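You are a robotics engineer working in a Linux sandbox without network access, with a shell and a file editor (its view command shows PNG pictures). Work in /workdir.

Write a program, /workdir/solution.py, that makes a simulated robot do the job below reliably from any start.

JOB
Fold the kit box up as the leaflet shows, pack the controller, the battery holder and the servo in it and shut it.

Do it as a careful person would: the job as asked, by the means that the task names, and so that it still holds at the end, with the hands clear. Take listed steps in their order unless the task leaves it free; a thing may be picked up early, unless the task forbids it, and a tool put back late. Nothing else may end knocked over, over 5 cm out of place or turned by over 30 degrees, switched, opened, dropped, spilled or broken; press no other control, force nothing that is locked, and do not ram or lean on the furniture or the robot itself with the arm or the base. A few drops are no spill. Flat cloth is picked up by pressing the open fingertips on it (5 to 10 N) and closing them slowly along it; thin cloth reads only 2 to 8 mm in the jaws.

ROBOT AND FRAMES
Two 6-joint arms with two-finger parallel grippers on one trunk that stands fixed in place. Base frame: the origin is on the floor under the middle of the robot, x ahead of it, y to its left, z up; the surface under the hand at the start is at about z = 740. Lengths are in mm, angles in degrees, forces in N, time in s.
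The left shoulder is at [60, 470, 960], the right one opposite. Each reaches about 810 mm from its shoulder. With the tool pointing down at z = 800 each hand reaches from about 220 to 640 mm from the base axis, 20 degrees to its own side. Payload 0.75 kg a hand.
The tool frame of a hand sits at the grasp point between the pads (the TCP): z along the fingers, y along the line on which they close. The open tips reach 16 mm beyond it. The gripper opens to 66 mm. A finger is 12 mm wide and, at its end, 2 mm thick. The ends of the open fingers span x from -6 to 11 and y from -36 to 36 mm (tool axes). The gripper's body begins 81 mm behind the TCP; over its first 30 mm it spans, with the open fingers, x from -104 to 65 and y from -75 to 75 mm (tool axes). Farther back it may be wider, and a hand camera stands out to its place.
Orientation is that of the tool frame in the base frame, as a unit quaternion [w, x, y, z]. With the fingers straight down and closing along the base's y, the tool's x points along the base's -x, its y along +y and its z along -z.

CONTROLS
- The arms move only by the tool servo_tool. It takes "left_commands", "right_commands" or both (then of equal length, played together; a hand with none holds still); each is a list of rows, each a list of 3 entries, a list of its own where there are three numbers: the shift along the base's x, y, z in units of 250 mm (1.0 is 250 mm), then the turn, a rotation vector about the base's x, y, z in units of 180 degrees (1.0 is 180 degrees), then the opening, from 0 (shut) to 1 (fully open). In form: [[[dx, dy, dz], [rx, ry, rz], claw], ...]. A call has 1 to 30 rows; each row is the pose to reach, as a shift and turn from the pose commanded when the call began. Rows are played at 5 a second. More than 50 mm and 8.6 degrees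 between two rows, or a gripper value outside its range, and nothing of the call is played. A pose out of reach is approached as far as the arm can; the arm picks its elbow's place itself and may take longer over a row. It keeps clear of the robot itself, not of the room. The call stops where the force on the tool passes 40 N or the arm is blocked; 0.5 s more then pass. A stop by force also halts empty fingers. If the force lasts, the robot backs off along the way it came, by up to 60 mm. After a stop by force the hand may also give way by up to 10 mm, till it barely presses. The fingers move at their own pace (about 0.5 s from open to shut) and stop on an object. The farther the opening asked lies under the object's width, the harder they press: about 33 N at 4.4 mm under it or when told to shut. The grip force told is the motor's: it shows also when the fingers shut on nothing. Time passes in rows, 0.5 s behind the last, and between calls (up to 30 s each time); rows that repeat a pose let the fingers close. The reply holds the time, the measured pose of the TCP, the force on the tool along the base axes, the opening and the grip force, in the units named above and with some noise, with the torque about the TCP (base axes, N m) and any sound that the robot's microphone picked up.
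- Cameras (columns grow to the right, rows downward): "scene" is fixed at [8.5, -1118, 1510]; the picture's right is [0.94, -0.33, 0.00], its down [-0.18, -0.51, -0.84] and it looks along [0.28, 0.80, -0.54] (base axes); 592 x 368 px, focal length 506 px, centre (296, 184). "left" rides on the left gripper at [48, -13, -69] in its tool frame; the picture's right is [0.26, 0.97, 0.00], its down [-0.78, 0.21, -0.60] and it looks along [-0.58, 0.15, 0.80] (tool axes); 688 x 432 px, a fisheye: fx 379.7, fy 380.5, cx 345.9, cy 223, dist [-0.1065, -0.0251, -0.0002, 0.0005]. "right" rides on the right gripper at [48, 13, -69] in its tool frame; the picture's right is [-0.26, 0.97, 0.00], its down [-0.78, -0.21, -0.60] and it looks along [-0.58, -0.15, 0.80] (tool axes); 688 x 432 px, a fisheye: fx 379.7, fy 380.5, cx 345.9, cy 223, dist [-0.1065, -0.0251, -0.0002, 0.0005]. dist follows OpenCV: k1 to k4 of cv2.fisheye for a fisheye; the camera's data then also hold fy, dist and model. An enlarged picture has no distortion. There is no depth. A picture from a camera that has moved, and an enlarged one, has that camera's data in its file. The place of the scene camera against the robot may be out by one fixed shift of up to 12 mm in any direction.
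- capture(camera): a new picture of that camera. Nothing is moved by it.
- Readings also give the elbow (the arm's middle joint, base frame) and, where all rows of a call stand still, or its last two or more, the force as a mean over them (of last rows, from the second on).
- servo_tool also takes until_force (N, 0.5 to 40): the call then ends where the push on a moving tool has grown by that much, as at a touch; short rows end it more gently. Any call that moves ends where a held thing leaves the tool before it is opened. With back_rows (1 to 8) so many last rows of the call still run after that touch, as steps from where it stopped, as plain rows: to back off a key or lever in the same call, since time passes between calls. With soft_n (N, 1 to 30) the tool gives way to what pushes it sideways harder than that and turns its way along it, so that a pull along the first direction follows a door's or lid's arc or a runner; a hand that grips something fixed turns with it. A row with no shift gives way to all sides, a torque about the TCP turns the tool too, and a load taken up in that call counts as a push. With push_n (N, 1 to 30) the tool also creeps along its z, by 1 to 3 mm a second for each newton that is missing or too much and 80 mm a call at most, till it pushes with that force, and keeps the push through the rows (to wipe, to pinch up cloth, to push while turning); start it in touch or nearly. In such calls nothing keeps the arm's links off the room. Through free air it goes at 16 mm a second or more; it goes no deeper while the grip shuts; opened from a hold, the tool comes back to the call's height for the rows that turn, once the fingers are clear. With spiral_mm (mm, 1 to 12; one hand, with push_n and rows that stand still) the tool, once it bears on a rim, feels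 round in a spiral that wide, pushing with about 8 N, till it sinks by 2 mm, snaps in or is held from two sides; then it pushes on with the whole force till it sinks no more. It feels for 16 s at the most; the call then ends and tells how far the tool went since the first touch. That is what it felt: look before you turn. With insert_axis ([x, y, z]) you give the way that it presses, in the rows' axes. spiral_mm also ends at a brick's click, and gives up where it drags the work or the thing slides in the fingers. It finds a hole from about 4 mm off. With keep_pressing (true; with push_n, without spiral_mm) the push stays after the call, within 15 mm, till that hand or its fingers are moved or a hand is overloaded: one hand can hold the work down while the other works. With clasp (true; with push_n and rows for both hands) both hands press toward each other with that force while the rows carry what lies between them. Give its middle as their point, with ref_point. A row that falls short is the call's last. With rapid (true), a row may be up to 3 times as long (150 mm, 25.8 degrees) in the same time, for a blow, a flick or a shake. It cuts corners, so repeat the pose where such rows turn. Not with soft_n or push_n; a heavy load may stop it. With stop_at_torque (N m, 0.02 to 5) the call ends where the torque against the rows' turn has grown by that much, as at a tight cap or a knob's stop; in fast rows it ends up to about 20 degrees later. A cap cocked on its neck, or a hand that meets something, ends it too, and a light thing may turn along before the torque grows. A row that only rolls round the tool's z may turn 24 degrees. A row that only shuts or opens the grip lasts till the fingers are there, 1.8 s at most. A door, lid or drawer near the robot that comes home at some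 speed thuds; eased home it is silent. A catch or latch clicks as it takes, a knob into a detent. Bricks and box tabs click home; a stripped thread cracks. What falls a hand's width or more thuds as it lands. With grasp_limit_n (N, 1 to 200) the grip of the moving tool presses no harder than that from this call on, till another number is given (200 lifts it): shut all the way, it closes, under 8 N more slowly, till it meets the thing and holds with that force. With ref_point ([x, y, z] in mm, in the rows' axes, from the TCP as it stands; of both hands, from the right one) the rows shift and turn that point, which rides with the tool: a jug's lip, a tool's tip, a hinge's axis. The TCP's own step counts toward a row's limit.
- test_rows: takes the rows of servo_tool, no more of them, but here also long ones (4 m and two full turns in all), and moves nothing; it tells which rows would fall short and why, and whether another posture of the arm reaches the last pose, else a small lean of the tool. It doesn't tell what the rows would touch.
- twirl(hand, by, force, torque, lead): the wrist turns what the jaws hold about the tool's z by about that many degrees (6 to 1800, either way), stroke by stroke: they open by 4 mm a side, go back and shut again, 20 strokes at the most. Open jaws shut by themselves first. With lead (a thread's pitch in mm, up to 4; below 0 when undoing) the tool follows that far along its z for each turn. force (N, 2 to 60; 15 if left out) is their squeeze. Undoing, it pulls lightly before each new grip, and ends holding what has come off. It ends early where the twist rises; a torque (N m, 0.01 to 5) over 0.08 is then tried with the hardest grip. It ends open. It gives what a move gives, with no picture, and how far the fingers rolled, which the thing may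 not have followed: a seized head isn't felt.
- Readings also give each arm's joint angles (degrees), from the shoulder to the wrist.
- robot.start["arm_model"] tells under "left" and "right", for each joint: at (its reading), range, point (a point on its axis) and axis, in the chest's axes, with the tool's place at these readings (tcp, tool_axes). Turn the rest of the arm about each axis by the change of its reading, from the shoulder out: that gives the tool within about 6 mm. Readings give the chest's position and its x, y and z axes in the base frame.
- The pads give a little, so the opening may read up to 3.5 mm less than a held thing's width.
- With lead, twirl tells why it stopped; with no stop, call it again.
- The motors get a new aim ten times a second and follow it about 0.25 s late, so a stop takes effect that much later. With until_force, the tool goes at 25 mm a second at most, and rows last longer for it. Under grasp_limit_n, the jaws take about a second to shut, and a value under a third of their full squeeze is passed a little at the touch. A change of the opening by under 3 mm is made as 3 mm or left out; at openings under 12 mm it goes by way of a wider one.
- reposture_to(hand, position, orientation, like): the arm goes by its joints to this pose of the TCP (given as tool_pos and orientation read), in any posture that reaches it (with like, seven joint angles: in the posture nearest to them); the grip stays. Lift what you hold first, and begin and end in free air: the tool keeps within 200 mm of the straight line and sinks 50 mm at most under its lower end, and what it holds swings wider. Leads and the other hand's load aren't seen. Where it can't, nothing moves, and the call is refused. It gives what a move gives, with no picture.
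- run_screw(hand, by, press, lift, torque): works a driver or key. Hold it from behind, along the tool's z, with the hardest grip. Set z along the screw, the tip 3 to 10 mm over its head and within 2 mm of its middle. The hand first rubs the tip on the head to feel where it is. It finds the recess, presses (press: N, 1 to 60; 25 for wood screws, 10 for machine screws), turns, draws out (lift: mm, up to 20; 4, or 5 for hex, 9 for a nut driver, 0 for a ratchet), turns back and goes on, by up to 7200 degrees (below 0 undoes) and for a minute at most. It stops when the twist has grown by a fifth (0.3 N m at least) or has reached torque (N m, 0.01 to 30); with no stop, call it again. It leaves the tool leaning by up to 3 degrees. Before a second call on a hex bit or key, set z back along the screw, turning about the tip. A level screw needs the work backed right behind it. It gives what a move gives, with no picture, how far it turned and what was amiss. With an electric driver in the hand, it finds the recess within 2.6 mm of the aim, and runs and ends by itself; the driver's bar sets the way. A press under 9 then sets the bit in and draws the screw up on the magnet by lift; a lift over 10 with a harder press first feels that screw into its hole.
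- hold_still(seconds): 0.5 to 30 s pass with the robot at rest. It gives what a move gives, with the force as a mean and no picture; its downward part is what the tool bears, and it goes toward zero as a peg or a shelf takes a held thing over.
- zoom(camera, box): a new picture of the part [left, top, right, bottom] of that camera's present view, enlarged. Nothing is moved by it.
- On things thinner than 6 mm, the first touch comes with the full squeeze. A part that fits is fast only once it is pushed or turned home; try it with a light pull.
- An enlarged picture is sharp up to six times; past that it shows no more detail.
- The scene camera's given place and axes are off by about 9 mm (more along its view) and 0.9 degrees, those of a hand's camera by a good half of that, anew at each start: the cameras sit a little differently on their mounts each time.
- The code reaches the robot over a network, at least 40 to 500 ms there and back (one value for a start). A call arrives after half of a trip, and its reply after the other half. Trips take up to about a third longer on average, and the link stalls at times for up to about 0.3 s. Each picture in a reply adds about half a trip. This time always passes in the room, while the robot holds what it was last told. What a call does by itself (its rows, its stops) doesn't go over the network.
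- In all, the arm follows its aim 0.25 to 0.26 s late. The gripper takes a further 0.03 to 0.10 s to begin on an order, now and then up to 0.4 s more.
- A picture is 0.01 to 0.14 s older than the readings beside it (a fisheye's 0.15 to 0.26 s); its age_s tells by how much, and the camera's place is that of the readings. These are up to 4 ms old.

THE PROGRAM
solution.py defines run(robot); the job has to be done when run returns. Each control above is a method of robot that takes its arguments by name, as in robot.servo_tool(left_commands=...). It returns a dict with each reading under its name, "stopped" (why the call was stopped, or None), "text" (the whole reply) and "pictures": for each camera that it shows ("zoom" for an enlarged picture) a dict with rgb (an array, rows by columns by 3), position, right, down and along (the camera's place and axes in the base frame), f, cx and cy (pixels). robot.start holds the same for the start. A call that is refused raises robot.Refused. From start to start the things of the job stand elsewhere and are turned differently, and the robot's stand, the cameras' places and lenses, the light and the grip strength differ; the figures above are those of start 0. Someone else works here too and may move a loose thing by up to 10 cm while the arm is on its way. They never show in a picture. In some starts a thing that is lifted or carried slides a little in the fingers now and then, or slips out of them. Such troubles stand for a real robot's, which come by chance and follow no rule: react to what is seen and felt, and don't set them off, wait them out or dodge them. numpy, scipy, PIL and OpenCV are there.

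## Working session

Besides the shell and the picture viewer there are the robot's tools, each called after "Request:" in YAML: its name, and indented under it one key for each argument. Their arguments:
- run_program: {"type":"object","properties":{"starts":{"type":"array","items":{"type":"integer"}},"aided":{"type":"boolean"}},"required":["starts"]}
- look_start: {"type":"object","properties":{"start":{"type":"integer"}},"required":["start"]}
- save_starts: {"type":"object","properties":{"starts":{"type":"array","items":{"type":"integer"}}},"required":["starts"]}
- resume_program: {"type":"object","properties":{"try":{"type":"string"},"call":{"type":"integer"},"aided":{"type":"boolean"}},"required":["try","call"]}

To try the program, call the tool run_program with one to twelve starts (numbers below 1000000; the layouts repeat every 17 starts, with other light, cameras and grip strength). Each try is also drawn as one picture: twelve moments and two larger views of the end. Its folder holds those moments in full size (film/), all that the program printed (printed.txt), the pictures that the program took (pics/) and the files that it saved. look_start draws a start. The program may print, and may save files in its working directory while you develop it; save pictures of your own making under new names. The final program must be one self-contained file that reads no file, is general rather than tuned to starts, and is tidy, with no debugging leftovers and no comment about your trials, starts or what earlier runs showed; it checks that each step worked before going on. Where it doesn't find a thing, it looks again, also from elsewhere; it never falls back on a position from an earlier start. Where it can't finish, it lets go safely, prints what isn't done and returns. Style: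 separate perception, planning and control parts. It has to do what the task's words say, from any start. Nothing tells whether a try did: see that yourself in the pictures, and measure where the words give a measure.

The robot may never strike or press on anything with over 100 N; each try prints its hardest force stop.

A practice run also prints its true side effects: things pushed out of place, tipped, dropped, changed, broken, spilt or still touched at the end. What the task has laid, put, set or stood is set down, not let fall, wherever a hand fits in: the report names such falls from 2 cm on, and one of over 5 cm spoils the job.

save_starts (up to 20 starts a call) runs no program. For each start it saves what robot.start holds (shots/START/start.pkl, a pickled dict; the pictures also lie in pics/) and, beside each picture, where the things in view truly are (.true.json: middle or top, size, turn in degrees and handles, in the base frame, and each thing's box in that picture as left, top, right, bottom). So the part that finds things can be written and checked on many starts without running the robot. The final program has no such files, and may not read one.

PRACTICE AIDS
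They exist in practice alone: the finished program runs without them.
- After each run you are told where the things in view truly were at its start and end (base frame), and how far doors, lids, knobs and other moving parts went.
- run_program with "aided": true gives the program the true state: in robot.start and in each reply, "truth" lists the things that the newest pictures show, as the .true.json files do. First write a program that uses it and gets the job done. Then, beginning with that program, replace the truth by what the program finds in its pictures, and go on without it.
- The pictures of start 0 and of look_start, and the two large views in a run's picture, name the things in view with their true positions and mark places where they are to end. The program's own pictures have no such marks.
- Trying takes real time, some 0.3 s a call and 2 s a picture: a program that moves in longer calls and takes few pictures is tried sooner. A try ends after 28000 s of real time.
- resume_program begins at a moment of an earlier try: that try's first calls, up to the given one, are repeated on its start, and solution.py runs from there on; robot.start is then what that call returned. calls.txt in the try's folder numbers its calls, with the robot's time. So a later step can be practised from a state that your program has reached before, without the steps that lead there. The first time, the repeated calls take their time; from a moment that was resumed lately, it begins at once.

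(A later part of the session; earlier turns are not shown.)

Request:
run_program:
  starts: [300,317,302,303,304,306,308,310]
  aided: true

```text
start 300: the program ran to its end; ended at 503 s after 223 calls; force stops 0; side effects: none; picture: runs/097_start300/film.png
truly, at the start (base frame, mm): kit box middle [368.0, -283.0, 741.0], turned 158.0 degrees; controller middle [323.0, 151.0, 750.0], turned -121.0 degrees; kit box inside top [367.0, -285.0, 743.0], turned 158.0 degrees; battery holder middle [472.0, 67.0, 750.0], turned 7.0 degrees; servo middle [306.0, -27.0, 750.0], turned -60.0 degrees; kit box left side middle [476.0, -328.0, 741.0], turned to 0.0 degrees (shut 90.0, open 0.0); kit box left back ear middle [434.0, -431.0, 741.0], turned to 0.0 degrees (shut 90.0, open 0.0); kit box back wall middle [325.0, -387.0, 741.0], turned to -0.0 degrees (shut 90.0, open 0.0); kit box right front ear middle [302.0, -135.0, 741.0], turned to -0.0 degrees (shut 90.0, open 0.0); kit box inner wall middle [432.0, -126.0, 741.0], turned to -0.0 degrees (shut 90.0, open 0.0); leaflet middle [672.0, -215.0, 873.0], turned -73.0 degrees; kit box left front ear middle [519.0, -223.0, 741.0], turned to -0.0 degrees (shut 90.0, open 0.0); kit box wall top middle [421.0, -153.0, 741.0], turned to -0.0 degrees (shut 90.0, open 0.0); kit box left lid wing middle [383.0, -530.0, 741.0], turned to 0.0 degrees (shut 90.0, open 0.0); kit box front wall middle [410.0, -179.0, 741.0], turned to -0.0 degrees (shut 90.0, open 0.0); kit box lid middle [285.0, -486.0, 741.0], turned to 0.0 degrees (shut 90.0, open 0.0)
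truly, at the end (base frame, mm): kit box wall top middle [391.0, 57.0, 793.0], turned to 86.4 degrees (shut 90.0, open 0.0); kit box lid flap middle [390.0, 49.0, 772.0], turned to 87.5 degrees (shut 90.0, open 0.0); kit box inner wall middle [390.0, 53.0, 768.0], turned to 92.8 degrees (shut 90.0, open 0.0); kit box front wall middle [391.0, 60.0, 767.0], turned to 89.4 degrees (shut 90.0, open 0.0); kit box lid middle [380.0, -33.0, 793.0], turned to 92.1 degrees (shut 90.0, open 0.0); kit box right lid wing middle [294.0, -19.0, 773.0], turned to 92.2 degrees (shut 90.0, open 0.0); kit box right side middle [289.0, -15.0, 767.0], turned to 89.2 degrees (shut 90.0, open 0.0); kit box left side middle [471.0, -37.0, 767.0], turned to 91.0 degrees (shut 90.0, open 0.0); kit box back wall middle [370.0, -113.0, 767.0], turned to 87.5 degrees (shut 90.0, open 0.0); leaflet middle [674.0, -215.0, 873.0], turned -73.0 degrees
truly, parts that move: kit box left side turns from 90 (shut) to 0 (open) degrees: 0 at the start, -0.2 to 158.1 on the way, 91 at the end; kit box left back ear turns from 90 (shut) to 0 (open) degrees: 0 at the start, -65.7 to 153.9 on the way, 89.3 at the end; kit box back wall turns from 90 (shut) to 0 (open) degrees: -0 at the start, -1 to 87.5 on the way, 87.5 at the end; kit box right front ear turns from 90 (shut) to 0 (open) degrees: -0 at the start, -38.1 to 147.2 on the way, 89.6 at the end; kit box inner wall turns from 90 (shut) to 0 (open) degrees: -0 at the start, -0 to 103.1 on the way, 92.8 at the end; kit box left front ear turns from 90 (shut) to 0 (open) degrees: -0 at the start, -68.9 to 148.5 on the way, 89.6 at the end; kit box wall top turns from 90 (shut) to 0 (open) degrees: -0 at the start, -0 to 96.7 on the way, 86.4 at the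 end; kit box left lid wing turns from 90 (shut) to 0 (open) degrees: 0 at the start, 0 to 127.6 on the way, 92.9 at the end
Could not raise one side: it has slipped out of the fingers.
Could not raise one side: it lies flat again.

start 317: the program ran to its end; ended at 485 s after 198 calls; force stops 0; side effects: none; picture: runs/097_start317/film.png
truly, at the start (base frame, mm): kit box middle [368.0, -283.0, 741.0], turned 158.0 degrees; controller middle [323.0, 151.0, 750.0], turned -121.0 degrees; kit box inside top [367.0, -285.0, 743.0], turned 158.0 degrees; battery holder middle [472.0, 67.0, 750.0], turned 7.0 degrees; servo middle [306.0, -27.0, 750.0], turned -60.0 degrees; kit box back wall middle [325.0, -387.0, 741.0], turned to -0.0 degrees (shut 90.0, open 0.0); kit box left side middle [476.0, -328.0, 741.0], turned to 0.0 degrees (shut 90.0, open 0.0); kit box left back ear middle [434.0, -431.0, 741.0], turned to 0.0 degrees (shut 90.0, open 0.0); kit box right side middle [259.0, -239.0, 741.0], turned to 0.0 degrees (shut 90.0, open 0.0); kit box right front ear middle [302.0, -135.0, 741.0], turned to -0.0 degrees (shut 90.0, open 0.0); kit box front wall middle [410.0, -179.0, 741.0], turned to -0.0 degrees (shut 90.0, open 0.0); kit box inner wall middle [432.0, -126.0, 741.0], turned to -0.0 degrees (shut 90.0, open 0.0); kit box right back ear middle [217.0, -343.0, 741.0], turned to 0.0 degrees (shut 90.0, open 0.0); kit box wall top middle [421.0, -153.0, 741.0], turned to -0.0 degrees (shut 90.0, open 0.0); kit box left front ear middle [519.0, -223.0, 741.0], turned to -0.0 degrees (shut 90.0, open 0.0); kit box lid middle [285.0, -486.0, 741.0], turned to 0.0 degrees (shut 90.0, open 0.0)
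truly, at the end (base frame, mm): kit box wall top middle [390.0, 56.0, 793.0], turned to 89.6 degrees (shut 90.0, open 0.0); kit box lid flap middle [389.0, 48.0, 777.0], turned to 88.6 degrees (shut 90.0, open 0.0); kit box front wall middle [390.0, 60.0, 767.0], turned to 89.4 degrees (shut 90.0, open 0.0); kit box lid middle [378.0, -34.0, 795.0], turned to 90.7 degrees (shut 90.0, open 0.0); kit box right lid wing middle [293.0, -19.0, 775.0], turned to 92.7 degrees (shut 90.0, open 0.0); kit box right side middle [288.0, -14.0, 767.0], turned to 89.3 degrees (shut 90.0, open 0.0); kit box left side middle [469.0, -38.0, 767.0], turned to 91.1 degrees (shut 90.0, open 0.0); kit box back wall middle [368.0, -114.0, 767.0], turned to 87.4 degrees (shut 90.0, open 0.0); leaflet middle [678.0, -214.0, 873.0], turned -75.0 degrees
truly, parts that move: kit box back wall turns from 90 (shut) to 0 (open) degrees: -0 at the start, -0.6 to 87.4 on the way, 87.4 at the end; kit box left side turns from 90 (shut) to 0 (open) degrees: 0 at the start, -0.1 to 158.8 on the way, 91.1 at the end; kit box left back ear turns from 90 (shut) to 0 (open) degrees: 0 at the start, -68.2 to 155.3 on the way, 90.2 at the end; kit box right side turns from 90 (shut) to 0 (open) degrees: 0 at the start, -0.1 to 150 on the way, 89.3 at the end; kit box right front ear turns from 90 (shut) to 0 (open) degrees: -0 at the start, -41.3 to 146.2 on the way, 89.6 at the end; kit box front wall turns from 90 (shut) to 0 (open) degrees: -0 at the start, -0.1 to 90.5 on the way, 89.4 at the end; kit box inner wall turns from 90 (shut) to 0 (open) degrees: -0 at the start, -0 to 100.4 on the way, 89.6 at the end; kit box right back ear turns from 90 (shut) to 0 (open) degrees: 0 at the start, -41.3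 to 155 on the way, 90 at the end

start 302: the program ran to its end; ended at 575 s after 230 calls; force stops 2, the hardest at 40 N; side effects: none; picture: runs/097_start302/film.png
truly, at the start (base frame, mm): kit box middle [450.0, -150.0, 741.0], turned -172.0 degrees; controller middle [568.0, 126.0, 750.0], turned -56.0 degrees; kit box inside top [450.0, -152.0, 743.0], turned -172.0 degrees; battery holder middle [332.0, 142.0, 750.0], turned 161.0 degrees; servo middle [419.0, 123.0, 750.0], turned 102.0 degrees; kit box back wall middle [466.0, -261.0, 741.0], turned to -0.0 degrees (shut 90.0, open 0.0); kit box right back ear middle [350.0, -277.0, 741.0], turned to 0.0 degrees (shut 90.0, open 0.0); kit box right side middle [334.0, -167.0, 741.0], turned to 0.0 degrees (shut 90.0, open 0.0); kit box lid middle [481.0, -367.0, 741.0], turned to 0.0 degrees (shut 90.0, open 0.0); kit box right lid wing middle [376.0, -385.0, 741.0], turned to 0.0 degrees (shut 90.0, open 0.0); kit box left back ear middle [581.0, -244.0, 741.0], turned to 0.0 degrees (shut 90.0, open 0.0); kit box left side middle [566.0, -133.0, 741.0], turned to 0.0 degrees (shut 90.0, open 0.0); kit box front wall middle [434.0, -39.0, 741.0], turned to -0.0 degrees (shut 90.0, open 0.0); kit box right front ear middle [318.0, -55.0, 741.0], turned to -0.0 degrees (shut 90.0, open 0.0); kit box inner wall middle [425.0, 18.0, 741.0], turned to -0.0 degrees (shut 90.0, open 0.0); kit box left lid wing middle [587.0, -355.0, 741.0], turned to 0.0 degrees (shut 90.0, open 0.0)
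truly, at the end (base frame, mm): kit box middle [393.0, -79.0, 741.0], turned 179.0 degrees; controller middle [521.0, 273.0, 750.0], turned -101.0 degrees; kit box inside top [393.0, -81.0, 743.0], turned 179.0 degrees; battery holder middle [326.0, 262.0, 750.0], turned 161.0 degrees; servo middle [415.0, 260.0, 750.0], turned 102.0 degrees; kit box inner wall middle [396.0, 59.0, 807.0], turned to 1.3 degrees (shut 90.0, open 0.0); kit box wall top middle [396.0, 42.0, 784.0], turned to 1.3 degrees (shut 90.0, open 0.0); kit box lid middle [389.0, -296.0, 764.0], turned to -0.7 degrees (shut 90.0, open 0.0); kit box right lid wing middle [282.0, -297.0, 765.0], turned to 0.2 degrees (shut 90.0, open 0.0); kit box lid flap middle [387.0, -397.0, 782.0], turned to 0.0 degrees (shut 90.0, open 0.0); kit box front wall middle [395.0, 24.0, 761.0], turned to 50.8 degrees (shut 90.0, open 0.0); kit box right front ear middle [332.0, 7.0, 768.0], turned to 88.1 degrees (shut 90.0, open 0.0); kit box right back ear middle [328.0, -160.0, 768.0], turned to 90.7 degrees (shut 90.0, open 0.0); kit box back wall middle [391.0, -191.0, 746.0], turned to 10.4 degrees (shut 90.0, open 0.0); kit box left lid wing middle [496.0, -301.0, 765.0], turned to 0.2 degrees (shut 90.0, open 0.0); kit box left front ear middle [457.0, 4.0, 767.0], turned to 87.7 degrees (shut 90.0, open 0.0)
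truly, parts that move: kit box back wall turns from 90 (shut) to 0 (open) degrees: -0 at the start, -1 to 31 on the way, 10.4 at the end; kit box right back ear turns from 90 (shut) to 0 (open) degrees: 0 at the start, -37.4 to 155.5 on the way, 90.7 at the end; kit box right side turns from 90 (shut) to 0 (open) degrees: 0 at the start, 0 to 149 on the way, 87.9 at the end; kit box lid turns from 90 (shut) to 0 (open) degrees: 0 at the start, -2 to 0.8 on the way, -0.7 at the end; kit box right lid wing turns from 90 (shut) to 0 (open) degrees: 0 at the start, 0 to 0.2 on the way, 0.2 at the end; kit box left back ear turns from 90 (shut) to 0 (open) degrees: 0 at the start, -64.7 to 156.2 on the way, 90.9 at the end; kit box left side turns from 90 (shut) to 0 (open) degrees: 0 at the start, 0 to 157.9 on the way, 90.5 at the end; kit box front wall turns from 90 (shut) to 0 (open) degrees: -0 at the start, -0 to 90.6 on the way, 50.8 at the end
Could not raise one side: it lies flat again.
Could not roll in the front wall: the inner wall does not go in.
Could not roll in the front wall: the inner wall does not go in.
Could not roll in the front wall: the inner wall does not go in.
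Could not roll in the front wall: the inner wall does not go in.
Could not roll in the front wall: the inner wall does not go in.
Could not roll in the front wall: the inner wall does not go in.
Could not roll in the front wall: the inner wall does not go in.
Could not roll in the front wall: the inner wall does not go in.

start 303: the program ran to its end; ended at 471 s after 182 calls; force stops 0; side effects: none; picture: runs/097_start303/film.png
truly, at the start (base frame, mm): kit box middle [388.0, -5.0, 741.0], turned 162.0 degrees; controller middle [630.0, 164.0, 750.0], turned 20.0 degrees; kit box inside top [388.0, -7.0, 743.0], turned 162.0 degrees; battery holder middle [434.0, 233.0, 750.0], turned -120.0 degrees; servo middle [321.0, 323.0, 750.0], turned 115.0 degrees; kit box right back ear middle [243.0, -76.0, 741.0], turned to 0.0 degrees (shut 90.0, open 0.0); kit box right side middle [277.0, 31.0, 741.0], turned to 0.0 degrees (shut 90.0, open 0.0); kit box back wall middle [354.0, -112.0, 741.0], turned to -0.0 degrees (shut 90.0, open 0.0); kit box right front ear middle [311.0, 138.0, 741.0], turned to -0.0 degrees (shut 90.0, open 0.0); kit box inner wall middle [440.0, 157.0, 741.0], turned to -0.0 degrees (shut 90.0, open 0.0); kit box right lid wing middle [219.0, -184.0, 741.0], turned to 0.0 degrees (shut 90.0, open 0.0); kit box wall top middle [431.0, 130.0, 741.0], turned to -0.0 degrees (shut 90.0, open 0.0); kit box lid middle [321.0, -214.0, 741.0], turned to 0.0 degrees (shut 90.0, open 0.0); kit box front wall middle [422.0, 102.0, 741.0], turned to -0.0 degrees (shut 90.0, open 0.0); kit box left back ear middle [466.0, -147.0, 741.0], turned to 0.0 degrees (shut 90.0, open 0.0); kit box left side middle [500.0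, -41.0, 741.0], turned to 0.0 degrees (shut 90.0, open 0.0)
truly, at the end (base frame, mm): kit box wall top middle [392.0, 54.0, 793.0], turned to 89.4 degrees (shut 90.0, open 0.0); kit box lid flap middle [391.0, 45.0, 769.0], turned to 86.6 degrees (shut 90.0, open 0.0); kit box inner wall middle [391.0, 50.0, 767.0], turned to 89.8 degrees (shut 90.0, open 0.0); kit box front wall middle [392.0, 57.0, 767.0], turned to 89.4 degrees (shut 90.0, open 0.0); kit box lid middle [380.0, -36.0, 791.0], turned to 93.1 degrees (shut 90.0, open 0.0); kit box right lid wing middle [295.0, -22.0, 772.0], turned to 92.3 degrees (shut 90.0, open 0.0); kit box right side middle [290.0, -17.0, 767.0], turned to 89.7 degrees (shut 90.0, open 0.0); kit box left side middle [471.0, -41.0, 767.0], turned to 91.2 degrees (shut 90.0, open 0.0); kit box back wall middle [369.0, -116.0, 767.0], turned to 87.6 degrees (shut 90.0, open 0.0); leaflet middle [700.0, -183.0, 873.0], turned -81.0 degrees
truly, parts that move: kit box right back ear turns from 90 (shut) to 0 (open) degrees: 0 at the start, -42.3 to 156.1 on the way, 90.9 at the end; kit box right side turns from 90 (shut) to 0 (open) degrees: 0 at the start, -0.1 to 150.3 on the way, 89.7 at the end; kit box back wall turns from 90 (shut) to 0 (open) degrees: -0 at the start, -0.4 to 87.6 on the way, 87.6 at the end; kit box right front ear turns from 90 (shut) to 0 (open) degrees: -0 at the start, -42.4 to 149.6 on the way, 89.6 at the end; kit box inner wall turns from 90 (shut) to 0 (open) degrees: -0 at the start, -0 to 104.1 on the way, 89.8 at the end; kit box right lid wing turns from 90 (shut) to 0 (open) degrees: 0 at the start, 0 to 123 on the way, 92.3 at the end; kit box wall top turns from 90 (shut) to 0 (open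) degrees: -0 at the start, -0 to 97.7 on the way, 89.4 at the end; kit box lid turns from 90 (shut) to 0 (open) degrees: 0 at the start, -4.3 to 93.1 on the way, 93.1 at the end

start 304: the program ran to its end; ended at 470 s after 194 calls; force stops 0; side effects: none; picture: runs/097_start304/film.png
truly, at the start (base frame, mm): kit box middle [326.0, -215.0, 741.0], turned -152.0 degrees; controller middle [482.0, 69.0, 750.0], turned -122.0 degrees; kit box inside top [327.0, -217.0, 743.0], turned -152.0 degrees; battery holder middle [319.0, 242.0, 750.0], turned -173.0 degrees; servo middle [372.0, 62.0, 750.0], turned -17.0 degrees; kit box left front ear middle [376.0, -61.0, 741.0], turned to -0.0 degrees (shut 90.0, open 0.0); kit box left side middle [429.0, -160.0, 741.0], turned to 0.0 degrees (shut 90.0, open 0.0); kit box back wall middle [379.0, -314.0, 741.0], turned to -0.0 degrees (shut 90.0, open 0.0); kit box front wall middle [273.0, -116.0, 741.0], turned to -0.0 degrees (shut 90.0, open 0.0); kit box left back ear middle [482.0, -259.0, 741.0], turned to 0.0 degrees (shut 90.0, open 0.0); kit box inner wall middle [246.0, -66.0, 741.0], turned to -0.0 degrees (shut 90.0, open 0.0); kit box wall top middle [259.0, -91.0, 741.0], turned to -0.0 degrees (shut 90.0, open 0.0); kit box right side middle [223.0, -271.0, 741.0], turned to 0.0 degrees (shut 90.0, open 0.0); kit box right back ear middle [275.0, -369.0, 741.0], turned to 0.0 degrees (shut 90.0, open 0.0); kit box right front ear middle [170.0, -171.0, 741.0], turned to -0.0 degrees (shut 90.0, open 0.0); kit box lid middle [429.0, -409.0, 741.0], turned to 0.0 degrees (shut 90.0, open 0.0)
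truly, at the end (base frame, mm): kit box wall top middle [385.0, 54.0, 793.0], turned to 88.8 degrees (shut 90.0, open 0.0); kit box lid flap middle [384.0, 45.0, 770.0], turned to 86.7 degrees (shut 90.0, open 0.0); kit box inner wall middle [385.0, 50.0, 768.0], turned to 90.4 degrees (shut 90.0, open 0.0); kit box front wall middle [386.0, 57.0, 767.0], turned to 89.4 degrees (shut 90.0, open 0.0); kit box lid middle [374.0, -36.0, 792.0], turned to 93.1 degrees (shut 90.0, open 0.0); kit box right lid wing middle [289.0, -23.0, 772.0], turned to 92.5 degrees (shut 90.0, open 0.0); kit box right side middle [285.0, -19.0, 767.0], turned to 90.1 degrees (shut 90.0, open 0.0); kit box left lid wing middle [460.0, -43.0, 772.0], turned to 92.6 degrees (shut 90.0, open 0.0); kit box left side middle [466.0, -40.0, 767.0], turned to 91.3 degrees (shut 90.0, open 0.0); kit box back wall middle [365.0, -116.0, 767.0], turned to 87.6 degrees (shut 90.0, open 0.0); leaflet middle [685.0, -209.0, 873.0], turned -79.0 degrees
truly, parts that move: kit box left front ear turns from 90 (shut) to 0 (open) degrees: -0 at the start, -67.1 to 146.9 on the way, 89.6 at the end; kit box left side turns from 90 (shut) to 0 (open) degrees: 0 at the start, 0 to 157.6 on the way, 91.3 at the end; kit box back wall turns from 90 (shut) to 0 (open) degrees: -0 at the start, -0.6 to 87.6 on the way, 87.6 at the end; kit box front wall turns from 90 (shut) to 0 (open) degrees: -0 at the start, -0.1 to 90.5 on the way, 89.4 at the end; kit box left back ear turns from 90 (shut) to 0 (open) degrees: 0 at the start, -65.1 to 155.3 on the way, 90.2 at the end; kit box inner wall turns from 90 (shut) to 0 (open) degrees: -0 at the start, -0 to 103 on the way, 90.4 at the end; kit box wall top turns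 from 90 (shut) to 0 (open) degrees: -0 at the start, -0 to 97.1 on the way, 88.8 at the end; kit box right side turns from 90 (shut) to 0 (open) degrees: 0 at the start, 0 to 152.3 on the way, 90.1 at the end

start 306: the program ran to its end; ended at 481 s after 210 calls; force stops 0; side effects: none; picture: runs/097_start306/film.png
truly, at the start (base frame, mm): kit box middle [347.0, -101.0, 741.0], turned -146.0 degrees; controller middle [559.0, 183.0, 750.0], turned -108.0 degrees; kit box inside top [348.0, -102.0, 743.0], turned -146.0 degrees; battery holder middle [430.0, 149.0, 750.0], turned 51.0 degrees; servo middle [293.0, 199.0, 750.0], turned 78.0 degrees; kit box front wall middle [283.0, -8.0, 741.0], turned to -0.0 degrees (shut 90.0, open 0.0); kit box wall top middle [267.0, 16.0, 741.0], turned to -0.0 degrees (shut 90.0, open 0.0); kit box right front ear middle [187.0, -74.0, 741.0], turned to -0.0 degrees (shut 90.0, open 0.0); kit box inner wall middle [251.0, 39.0, 741.0], turned to -0.0 degrees (shut 90.0, open 0.0); kit box right side middle [250.0, -167.0, 741.0], turned to 0.0 degrees (shut 90.0, open 0.0); kit box left front ear middle [379.0, 58.0, 741.0], turned to -0.0 degrees (shut 90.0, open 0.0); kit box left side middle [443.0, -35.0, 741.0], turned to 0.0 degrees (shut 90.0, open 0.0); kit box back wall middle [410.0, -193.0, 741.0], turned to -0.0 degrees (shut 90.0, open 0.0); kit box right back ear middle [313.0, -259.0, 741.0], turned to 0.0 degrees (shut 90.0, open 0.0); kit box left back ear middle [506.0, -127.0, 741.0], turned to 0.0 degrees (shut 90.0, open 0.0); kit box lid middle [471.0, -282.0, 741.0], turned to 0.0 degrees (shut 90.0, open 0.0)
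truly, at the end (base frame, mm): kit box wall top middle [379.0, 59.0, 793.0], turned to 87.3 degrees (shut 90.0, open 0.0); kit box lid flap middle [378.0, 51.0, 769.0], turned to 86.6 degrees (shut 90.0, open 0.0); kit box inner wall middle [379.0, 55.0, 768.0], turned to 91.9 degrees (shut 90.0, open 0.0); kit box front wall middle [380.0, 63.0, 767.0], turned to 89.5 degrees (shut 90.0, open 0.0); kit box lid middle [370.0, -31.0, 791.0], turned to 93.2 degrees (shut 90.0, open 0.0); kit box right lid wing middle [285.0, -19.0, 771.0], turned to 92.6 degrees (shut 90.0, open 0.0); kit box right side middle [280.0, -14.0, 767.0], turned to 91.1 degrees (shut 90.0, open 0.0); kit box left side middle [461.0, -33.0, 767.0], turned to 91.1 degrees (shut 90.0, open 0.0); kit box back wall middle [362.0, -111.0, 767.0], turned to 87.6 degrees (shut 90.0, open 0.0); leaflet middle [735.0, -118.0, 873.0], turned -81.0 degrees
truly, parts that move: kit box front wall turns from 90 (shut) to 0 (open) degrees: -0 at the start, -0.1 to 90.5 on the way, 89.5 at the end; kit box wall top turns from 90 (shut) to 0 (open) degrees: -0 at the start, -0 to 97.5 on the way, 87.3 at the end; kit box right front ear turns from 90 (shut) to 0 (open) degrees: -0 at the start, -62.9 to 147.9 on the way, 89.6 at the end; kit box inner wall turns from 90 (shut) to 0 (open) degrees: -0 at the start, -0 to 109.5 on the way, 91.9 at the end; kit box right side turns from 90 (shut) to 0 (open) degrees: 0 at the start, 0 to 156.1 on the way, 91.1 at the end; kit box left front ear turns from 90 (shut) to 0 (open) degrees: -0 at the start, -71.7 to 153.4 on the way, 89.6 at the end; kit box left side turns from 90 (shut) to 0 (open) degrees: 0 at the start, 0 to 158.9 on the way, 91.1 at the end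; kit box back wall turns from 90 (shut) to 0 (open) degrees: -0 at the start, -0.6 to 87.6 on the way, 87.6 at the end
Could not raise one side: it lies flat again.

start 308: the program ran to its end; ended at 433 s after 181 calls; force stops 0; side effects: none; picture: runs/097_start308/film.png
truly, at the start (base frame, mm): kit box middle [347.0, 2.0, 741.0], turned 149.0 degrees; controller middle [461.0, 247.0, 750.0], turned -81.0 degrees; kit box inside top [346.0, 1.0, 743.0], turned 149.0 degrees; battery holder middle [335.0, 374.0, 750.0], turned 77.0 degrees; servo middle [294.0, 249.0, 750.0], turned -82.0 degrees; kit box front wall middle [405.0, 98.0, 741.0], turned to -0.0 degrees (shut 90.0, open 0.0); kit box left side middle [447.0, -59.0, 741.0], turned to 0.0 degrees (shut 90.0, open 0.0); kit box back wall middle [288.0, -94.0, 741.0], turned to -0.0 degrees (shut 90.0, open 0.0); kit box right side middle [247.0, 63.0, 741.0], turned to 0.0 degrees (shut 90.0, open 0.0); kit box wall top middle [420.0, 123.0, 741.0], turned to -0.0 degrees (shut 90.0, open 0.0); kit box left front ear middle [505.0, 37.0, 741.0], turned to -0.0 degrees (shut 90.0, open 0.0); kit box right front ear middle [306.0, 159.0, 741.0], turned to -0.0 degrees (shut 90.0, open 0.0); kit box inner wall middle [435.0, 147.0, 741.0], turned to -0.0 degrees (shut 90.0, open 0.0); kit box left back ear middle [388.0, -154.0, 741.0], turned to 0.0 degrees (shut 90.0, open 0.0); kit box right back ear middle [189.0, -32.0, 741.0], turned to 0.0 degrees (shut 90.0, open 0.0); kit box lid middle [232.0, -185.0, 741.0], turned to 0.0 degrees (shut 90.0, open 0.0)
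truly, at the end (base frame, mm): kit box wall top middle [390.0, 46.0, 793.0], turned to 87.7 degrees (shut 90.0, open 0.0); kit box lid flap middle [389.0, 38.0, 776.0], turned to 88.4 degrees (shut 90.0, open 0.0); kit box inner wall middle [389.0, 43.0, 768.0], turned to 91.5 degrees (shut 90.0, open 0.0); kit box lid middle [377.0, -44.0, 795.0], turned to 91.0 degrees (shut 90.0, open 0.0); kit box front wall middle [390.0, 50.0, 767.0], turned to 89.4 degrees (shut 90.0, open 0.0); kit box right lid wing middle [292.0, -28.0, 775.0], turned to 92.6 degrees (shut 90.0, open 0.0); kit box right side middle [287.0, -23.0, 767.0], turned to 89.8 degrees (shut 90.0, open 0.0); kit box left side middle [468.0, -49.0, 767.0], turned to 91.2 degrees (shut 90.0, open 0.0); kit box back wall middle [366.0, -123.0, 767.0], turned to 87.4 degrees (shut 90.0, open 0.0); leaflet middle [685.0, -46.0, 873.0], turned -86.0 degrees
truly, parts that move: kit box front wall turns from 90 (shut) to 0 (open) degrees: -0 at the start, -0 to 90.5 on the way, 89.4 at the end; kit box left side turns from 90 (shut) to 0 (open) degrees: 0 at the start, -0.2 to 158.7 on the way, 91.2 at the end; kit box back wall turns from 90 (shut) to 0 (open) degrees: -0 at the start, -0.1 to 87.4 on the way, 87.4 at the end; kit box right side turns from 90 (shut) to 0 (open) degrees: 0 at the start, 0 to 152.2 on the way, 89.8 at the end; kit box wall top turns from 90 (shut) to 0 (open) degrees: -0 at the start, -0 to 98.2 on the way, 87.7 at the end; kit box left front ear turns from 90 (shut) to 0 (open) degrees: -0 at the start, -71.2 to 153.1 on the way, 89.6 at the end; kit box right front ear turns from 90 (shut) to 0 (open) degrees: -0 at the start, -49.8 to 94.4 on the way, 89.6 at the end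; kit box inner wall turns from 90 (shut) to 0 (open) degrees: -0 at the start, -0 to 109.6 on the way, 91.5 at the end

start 310: the program ran to its end; ended at 490 s after 222 calls; force stops 0; side effects: none; picture: runs/097_start310/film.png
truly, at the start (base frame, mm): kit box middle [364.0, -172.0, 741.0], turned -146.0 degrees; controller middle [549.0, 128.0, 750.0], turned 94.0 degrees; kit box inside top [365.0, -173.0, 743.0], turned -146.0 degrees; battery holder middle [304.0, 231.0, 750.0], turned -88.0 degrees; servo middle [428.0, 54.0, 750.0], turned -2.0 degrees; kit box back wall middle [427.0, -265.0, 741.0], turned to -0.0 degrees (shut 90.0, open 0.0); kit box left back ear middle [523.0, -199.0, 741.0], turned to 0.0 degrees (shut 90.0, open 0.0); kit box left side middle [461.0, -106.0, 741.0], turned to 0.0 degrees (shut 90.0, open 0.0); kit box right back ear middle [329.0, -330.0, 741.0], turned to 0.0 degrees (shut 90.0, open 0.0); kit box right side middle [267.0, -237.0, 741.0], turned to 0.0 degrees (shut 90.0, open 0.0); kit box lid middle [487.0, -353.0, 741.0], turned to 0.0 degrees (shut 90.0, open 0.0); kit box front wall middle [301.0, -79.0, 741.0], turned to -0.0 degrees (shut 90.0, open 0.0); kit box left lid wing middle [577.0, -296.0, 741.0], turned to 0.0 degrees (shut 90.0, open 0.0); kit box right lid wing middle [400.0, -416.0, 741.0], turned to 0.0 degrees (shut 90.0, open 0.0); kit box wall top middle [285.0, -55.0, 741.0], turned to -0.0 degrees (shut 90.0, open 0.0); kit box left front ear middle [398.0, -13.0, 741.0], turned to -0.0 degrees (shut 90.0, open 0.0)
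truly, at the end (base frame, mm): kit box wall top middle [390.0, 49.0, 792.0], turned to 90.9 degrees (shut 90.0, open 0.0); kit box lid flap middle [389.0, 41.0, 776.0], turned to 88.4 degrees (shut 90.0, open 0.0); kit box inner wall middle [389.0, 45.0, 767.0], turned to 88.3 degrees (shut 90.0, open 0.0); kit box front wall middle [390.0, 52.0, 767.0], turned to 89.4 degrees (shut 90.0, open 0.0); kit box lid middle [378.0, -41.0, 795.0], turned to 91.1 degrees (shut 90.0, open 0.0); kit box right lid wing middle [293.0, -26.0, 775.0], turned to 92.5 degrees (shut 90.0, open 0.0); kit box right side middle [289.0, -22.0, 767.0], turned to 90.1 degrees (shut 90.0, open 0.0); kit box left side middle [470.0, -45.0, 767.0], turned to 91.1 degrees (shut 90.0, open 0.0); kit box back wall middle [368.0, -121.0, 767.0], turned to 87.4 degrees (shut 90.0, open 0.0); leaflet middle [758.0, -208.0, 873.0], turned -88.0 degrees
truly, parts that move: kit box back wall turns from 90 (shut) to 0 (open) degrees: -0 at the start, -0.7 to 87.4 on the way, 87.4 at the end; kit box left back ear turns from 90 (shut) to 0 (open) degrees: 0 at the start, -65.7 to 154.4 on the way, 89.4 at the end; kit box left side turns from 90 (shut) to 0 (open) degrees: 0 at the start, 0 to 158.1 on the way, 91.1 at the end; kit box right back ear turns from 90 (shut) to 0 (open) degrees: 0 at the start, -54.7 to 148.5 on the way, 86.1 at the end; kit box right side turns from 90 (shut) to 0 (open) degrees: 0 at the start, -0.1 to 153.7 on the way, 90.1 at the end; kit box lid turns from 90 (shut) to 0 (open) degrees: 0 at the start, -5.1 to 91.2 on the way, 91.1 at the end; kit box front wall turns from 90 (shut) to 0 (open) degrees: -0 at the start, -0.1 to 90.5 on the way, 89.4 at the end; kit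 box left lid wing turns from 90 (shut) to 0 (open) degrees: 0 at the start, 0 to 122.6 on the way, 92.4 at the end
Could not get the controller out of the way: the left hand has shut on 0 mm, not on 50 mm.
Could not get the controller out of the way: it is not where it was.
```

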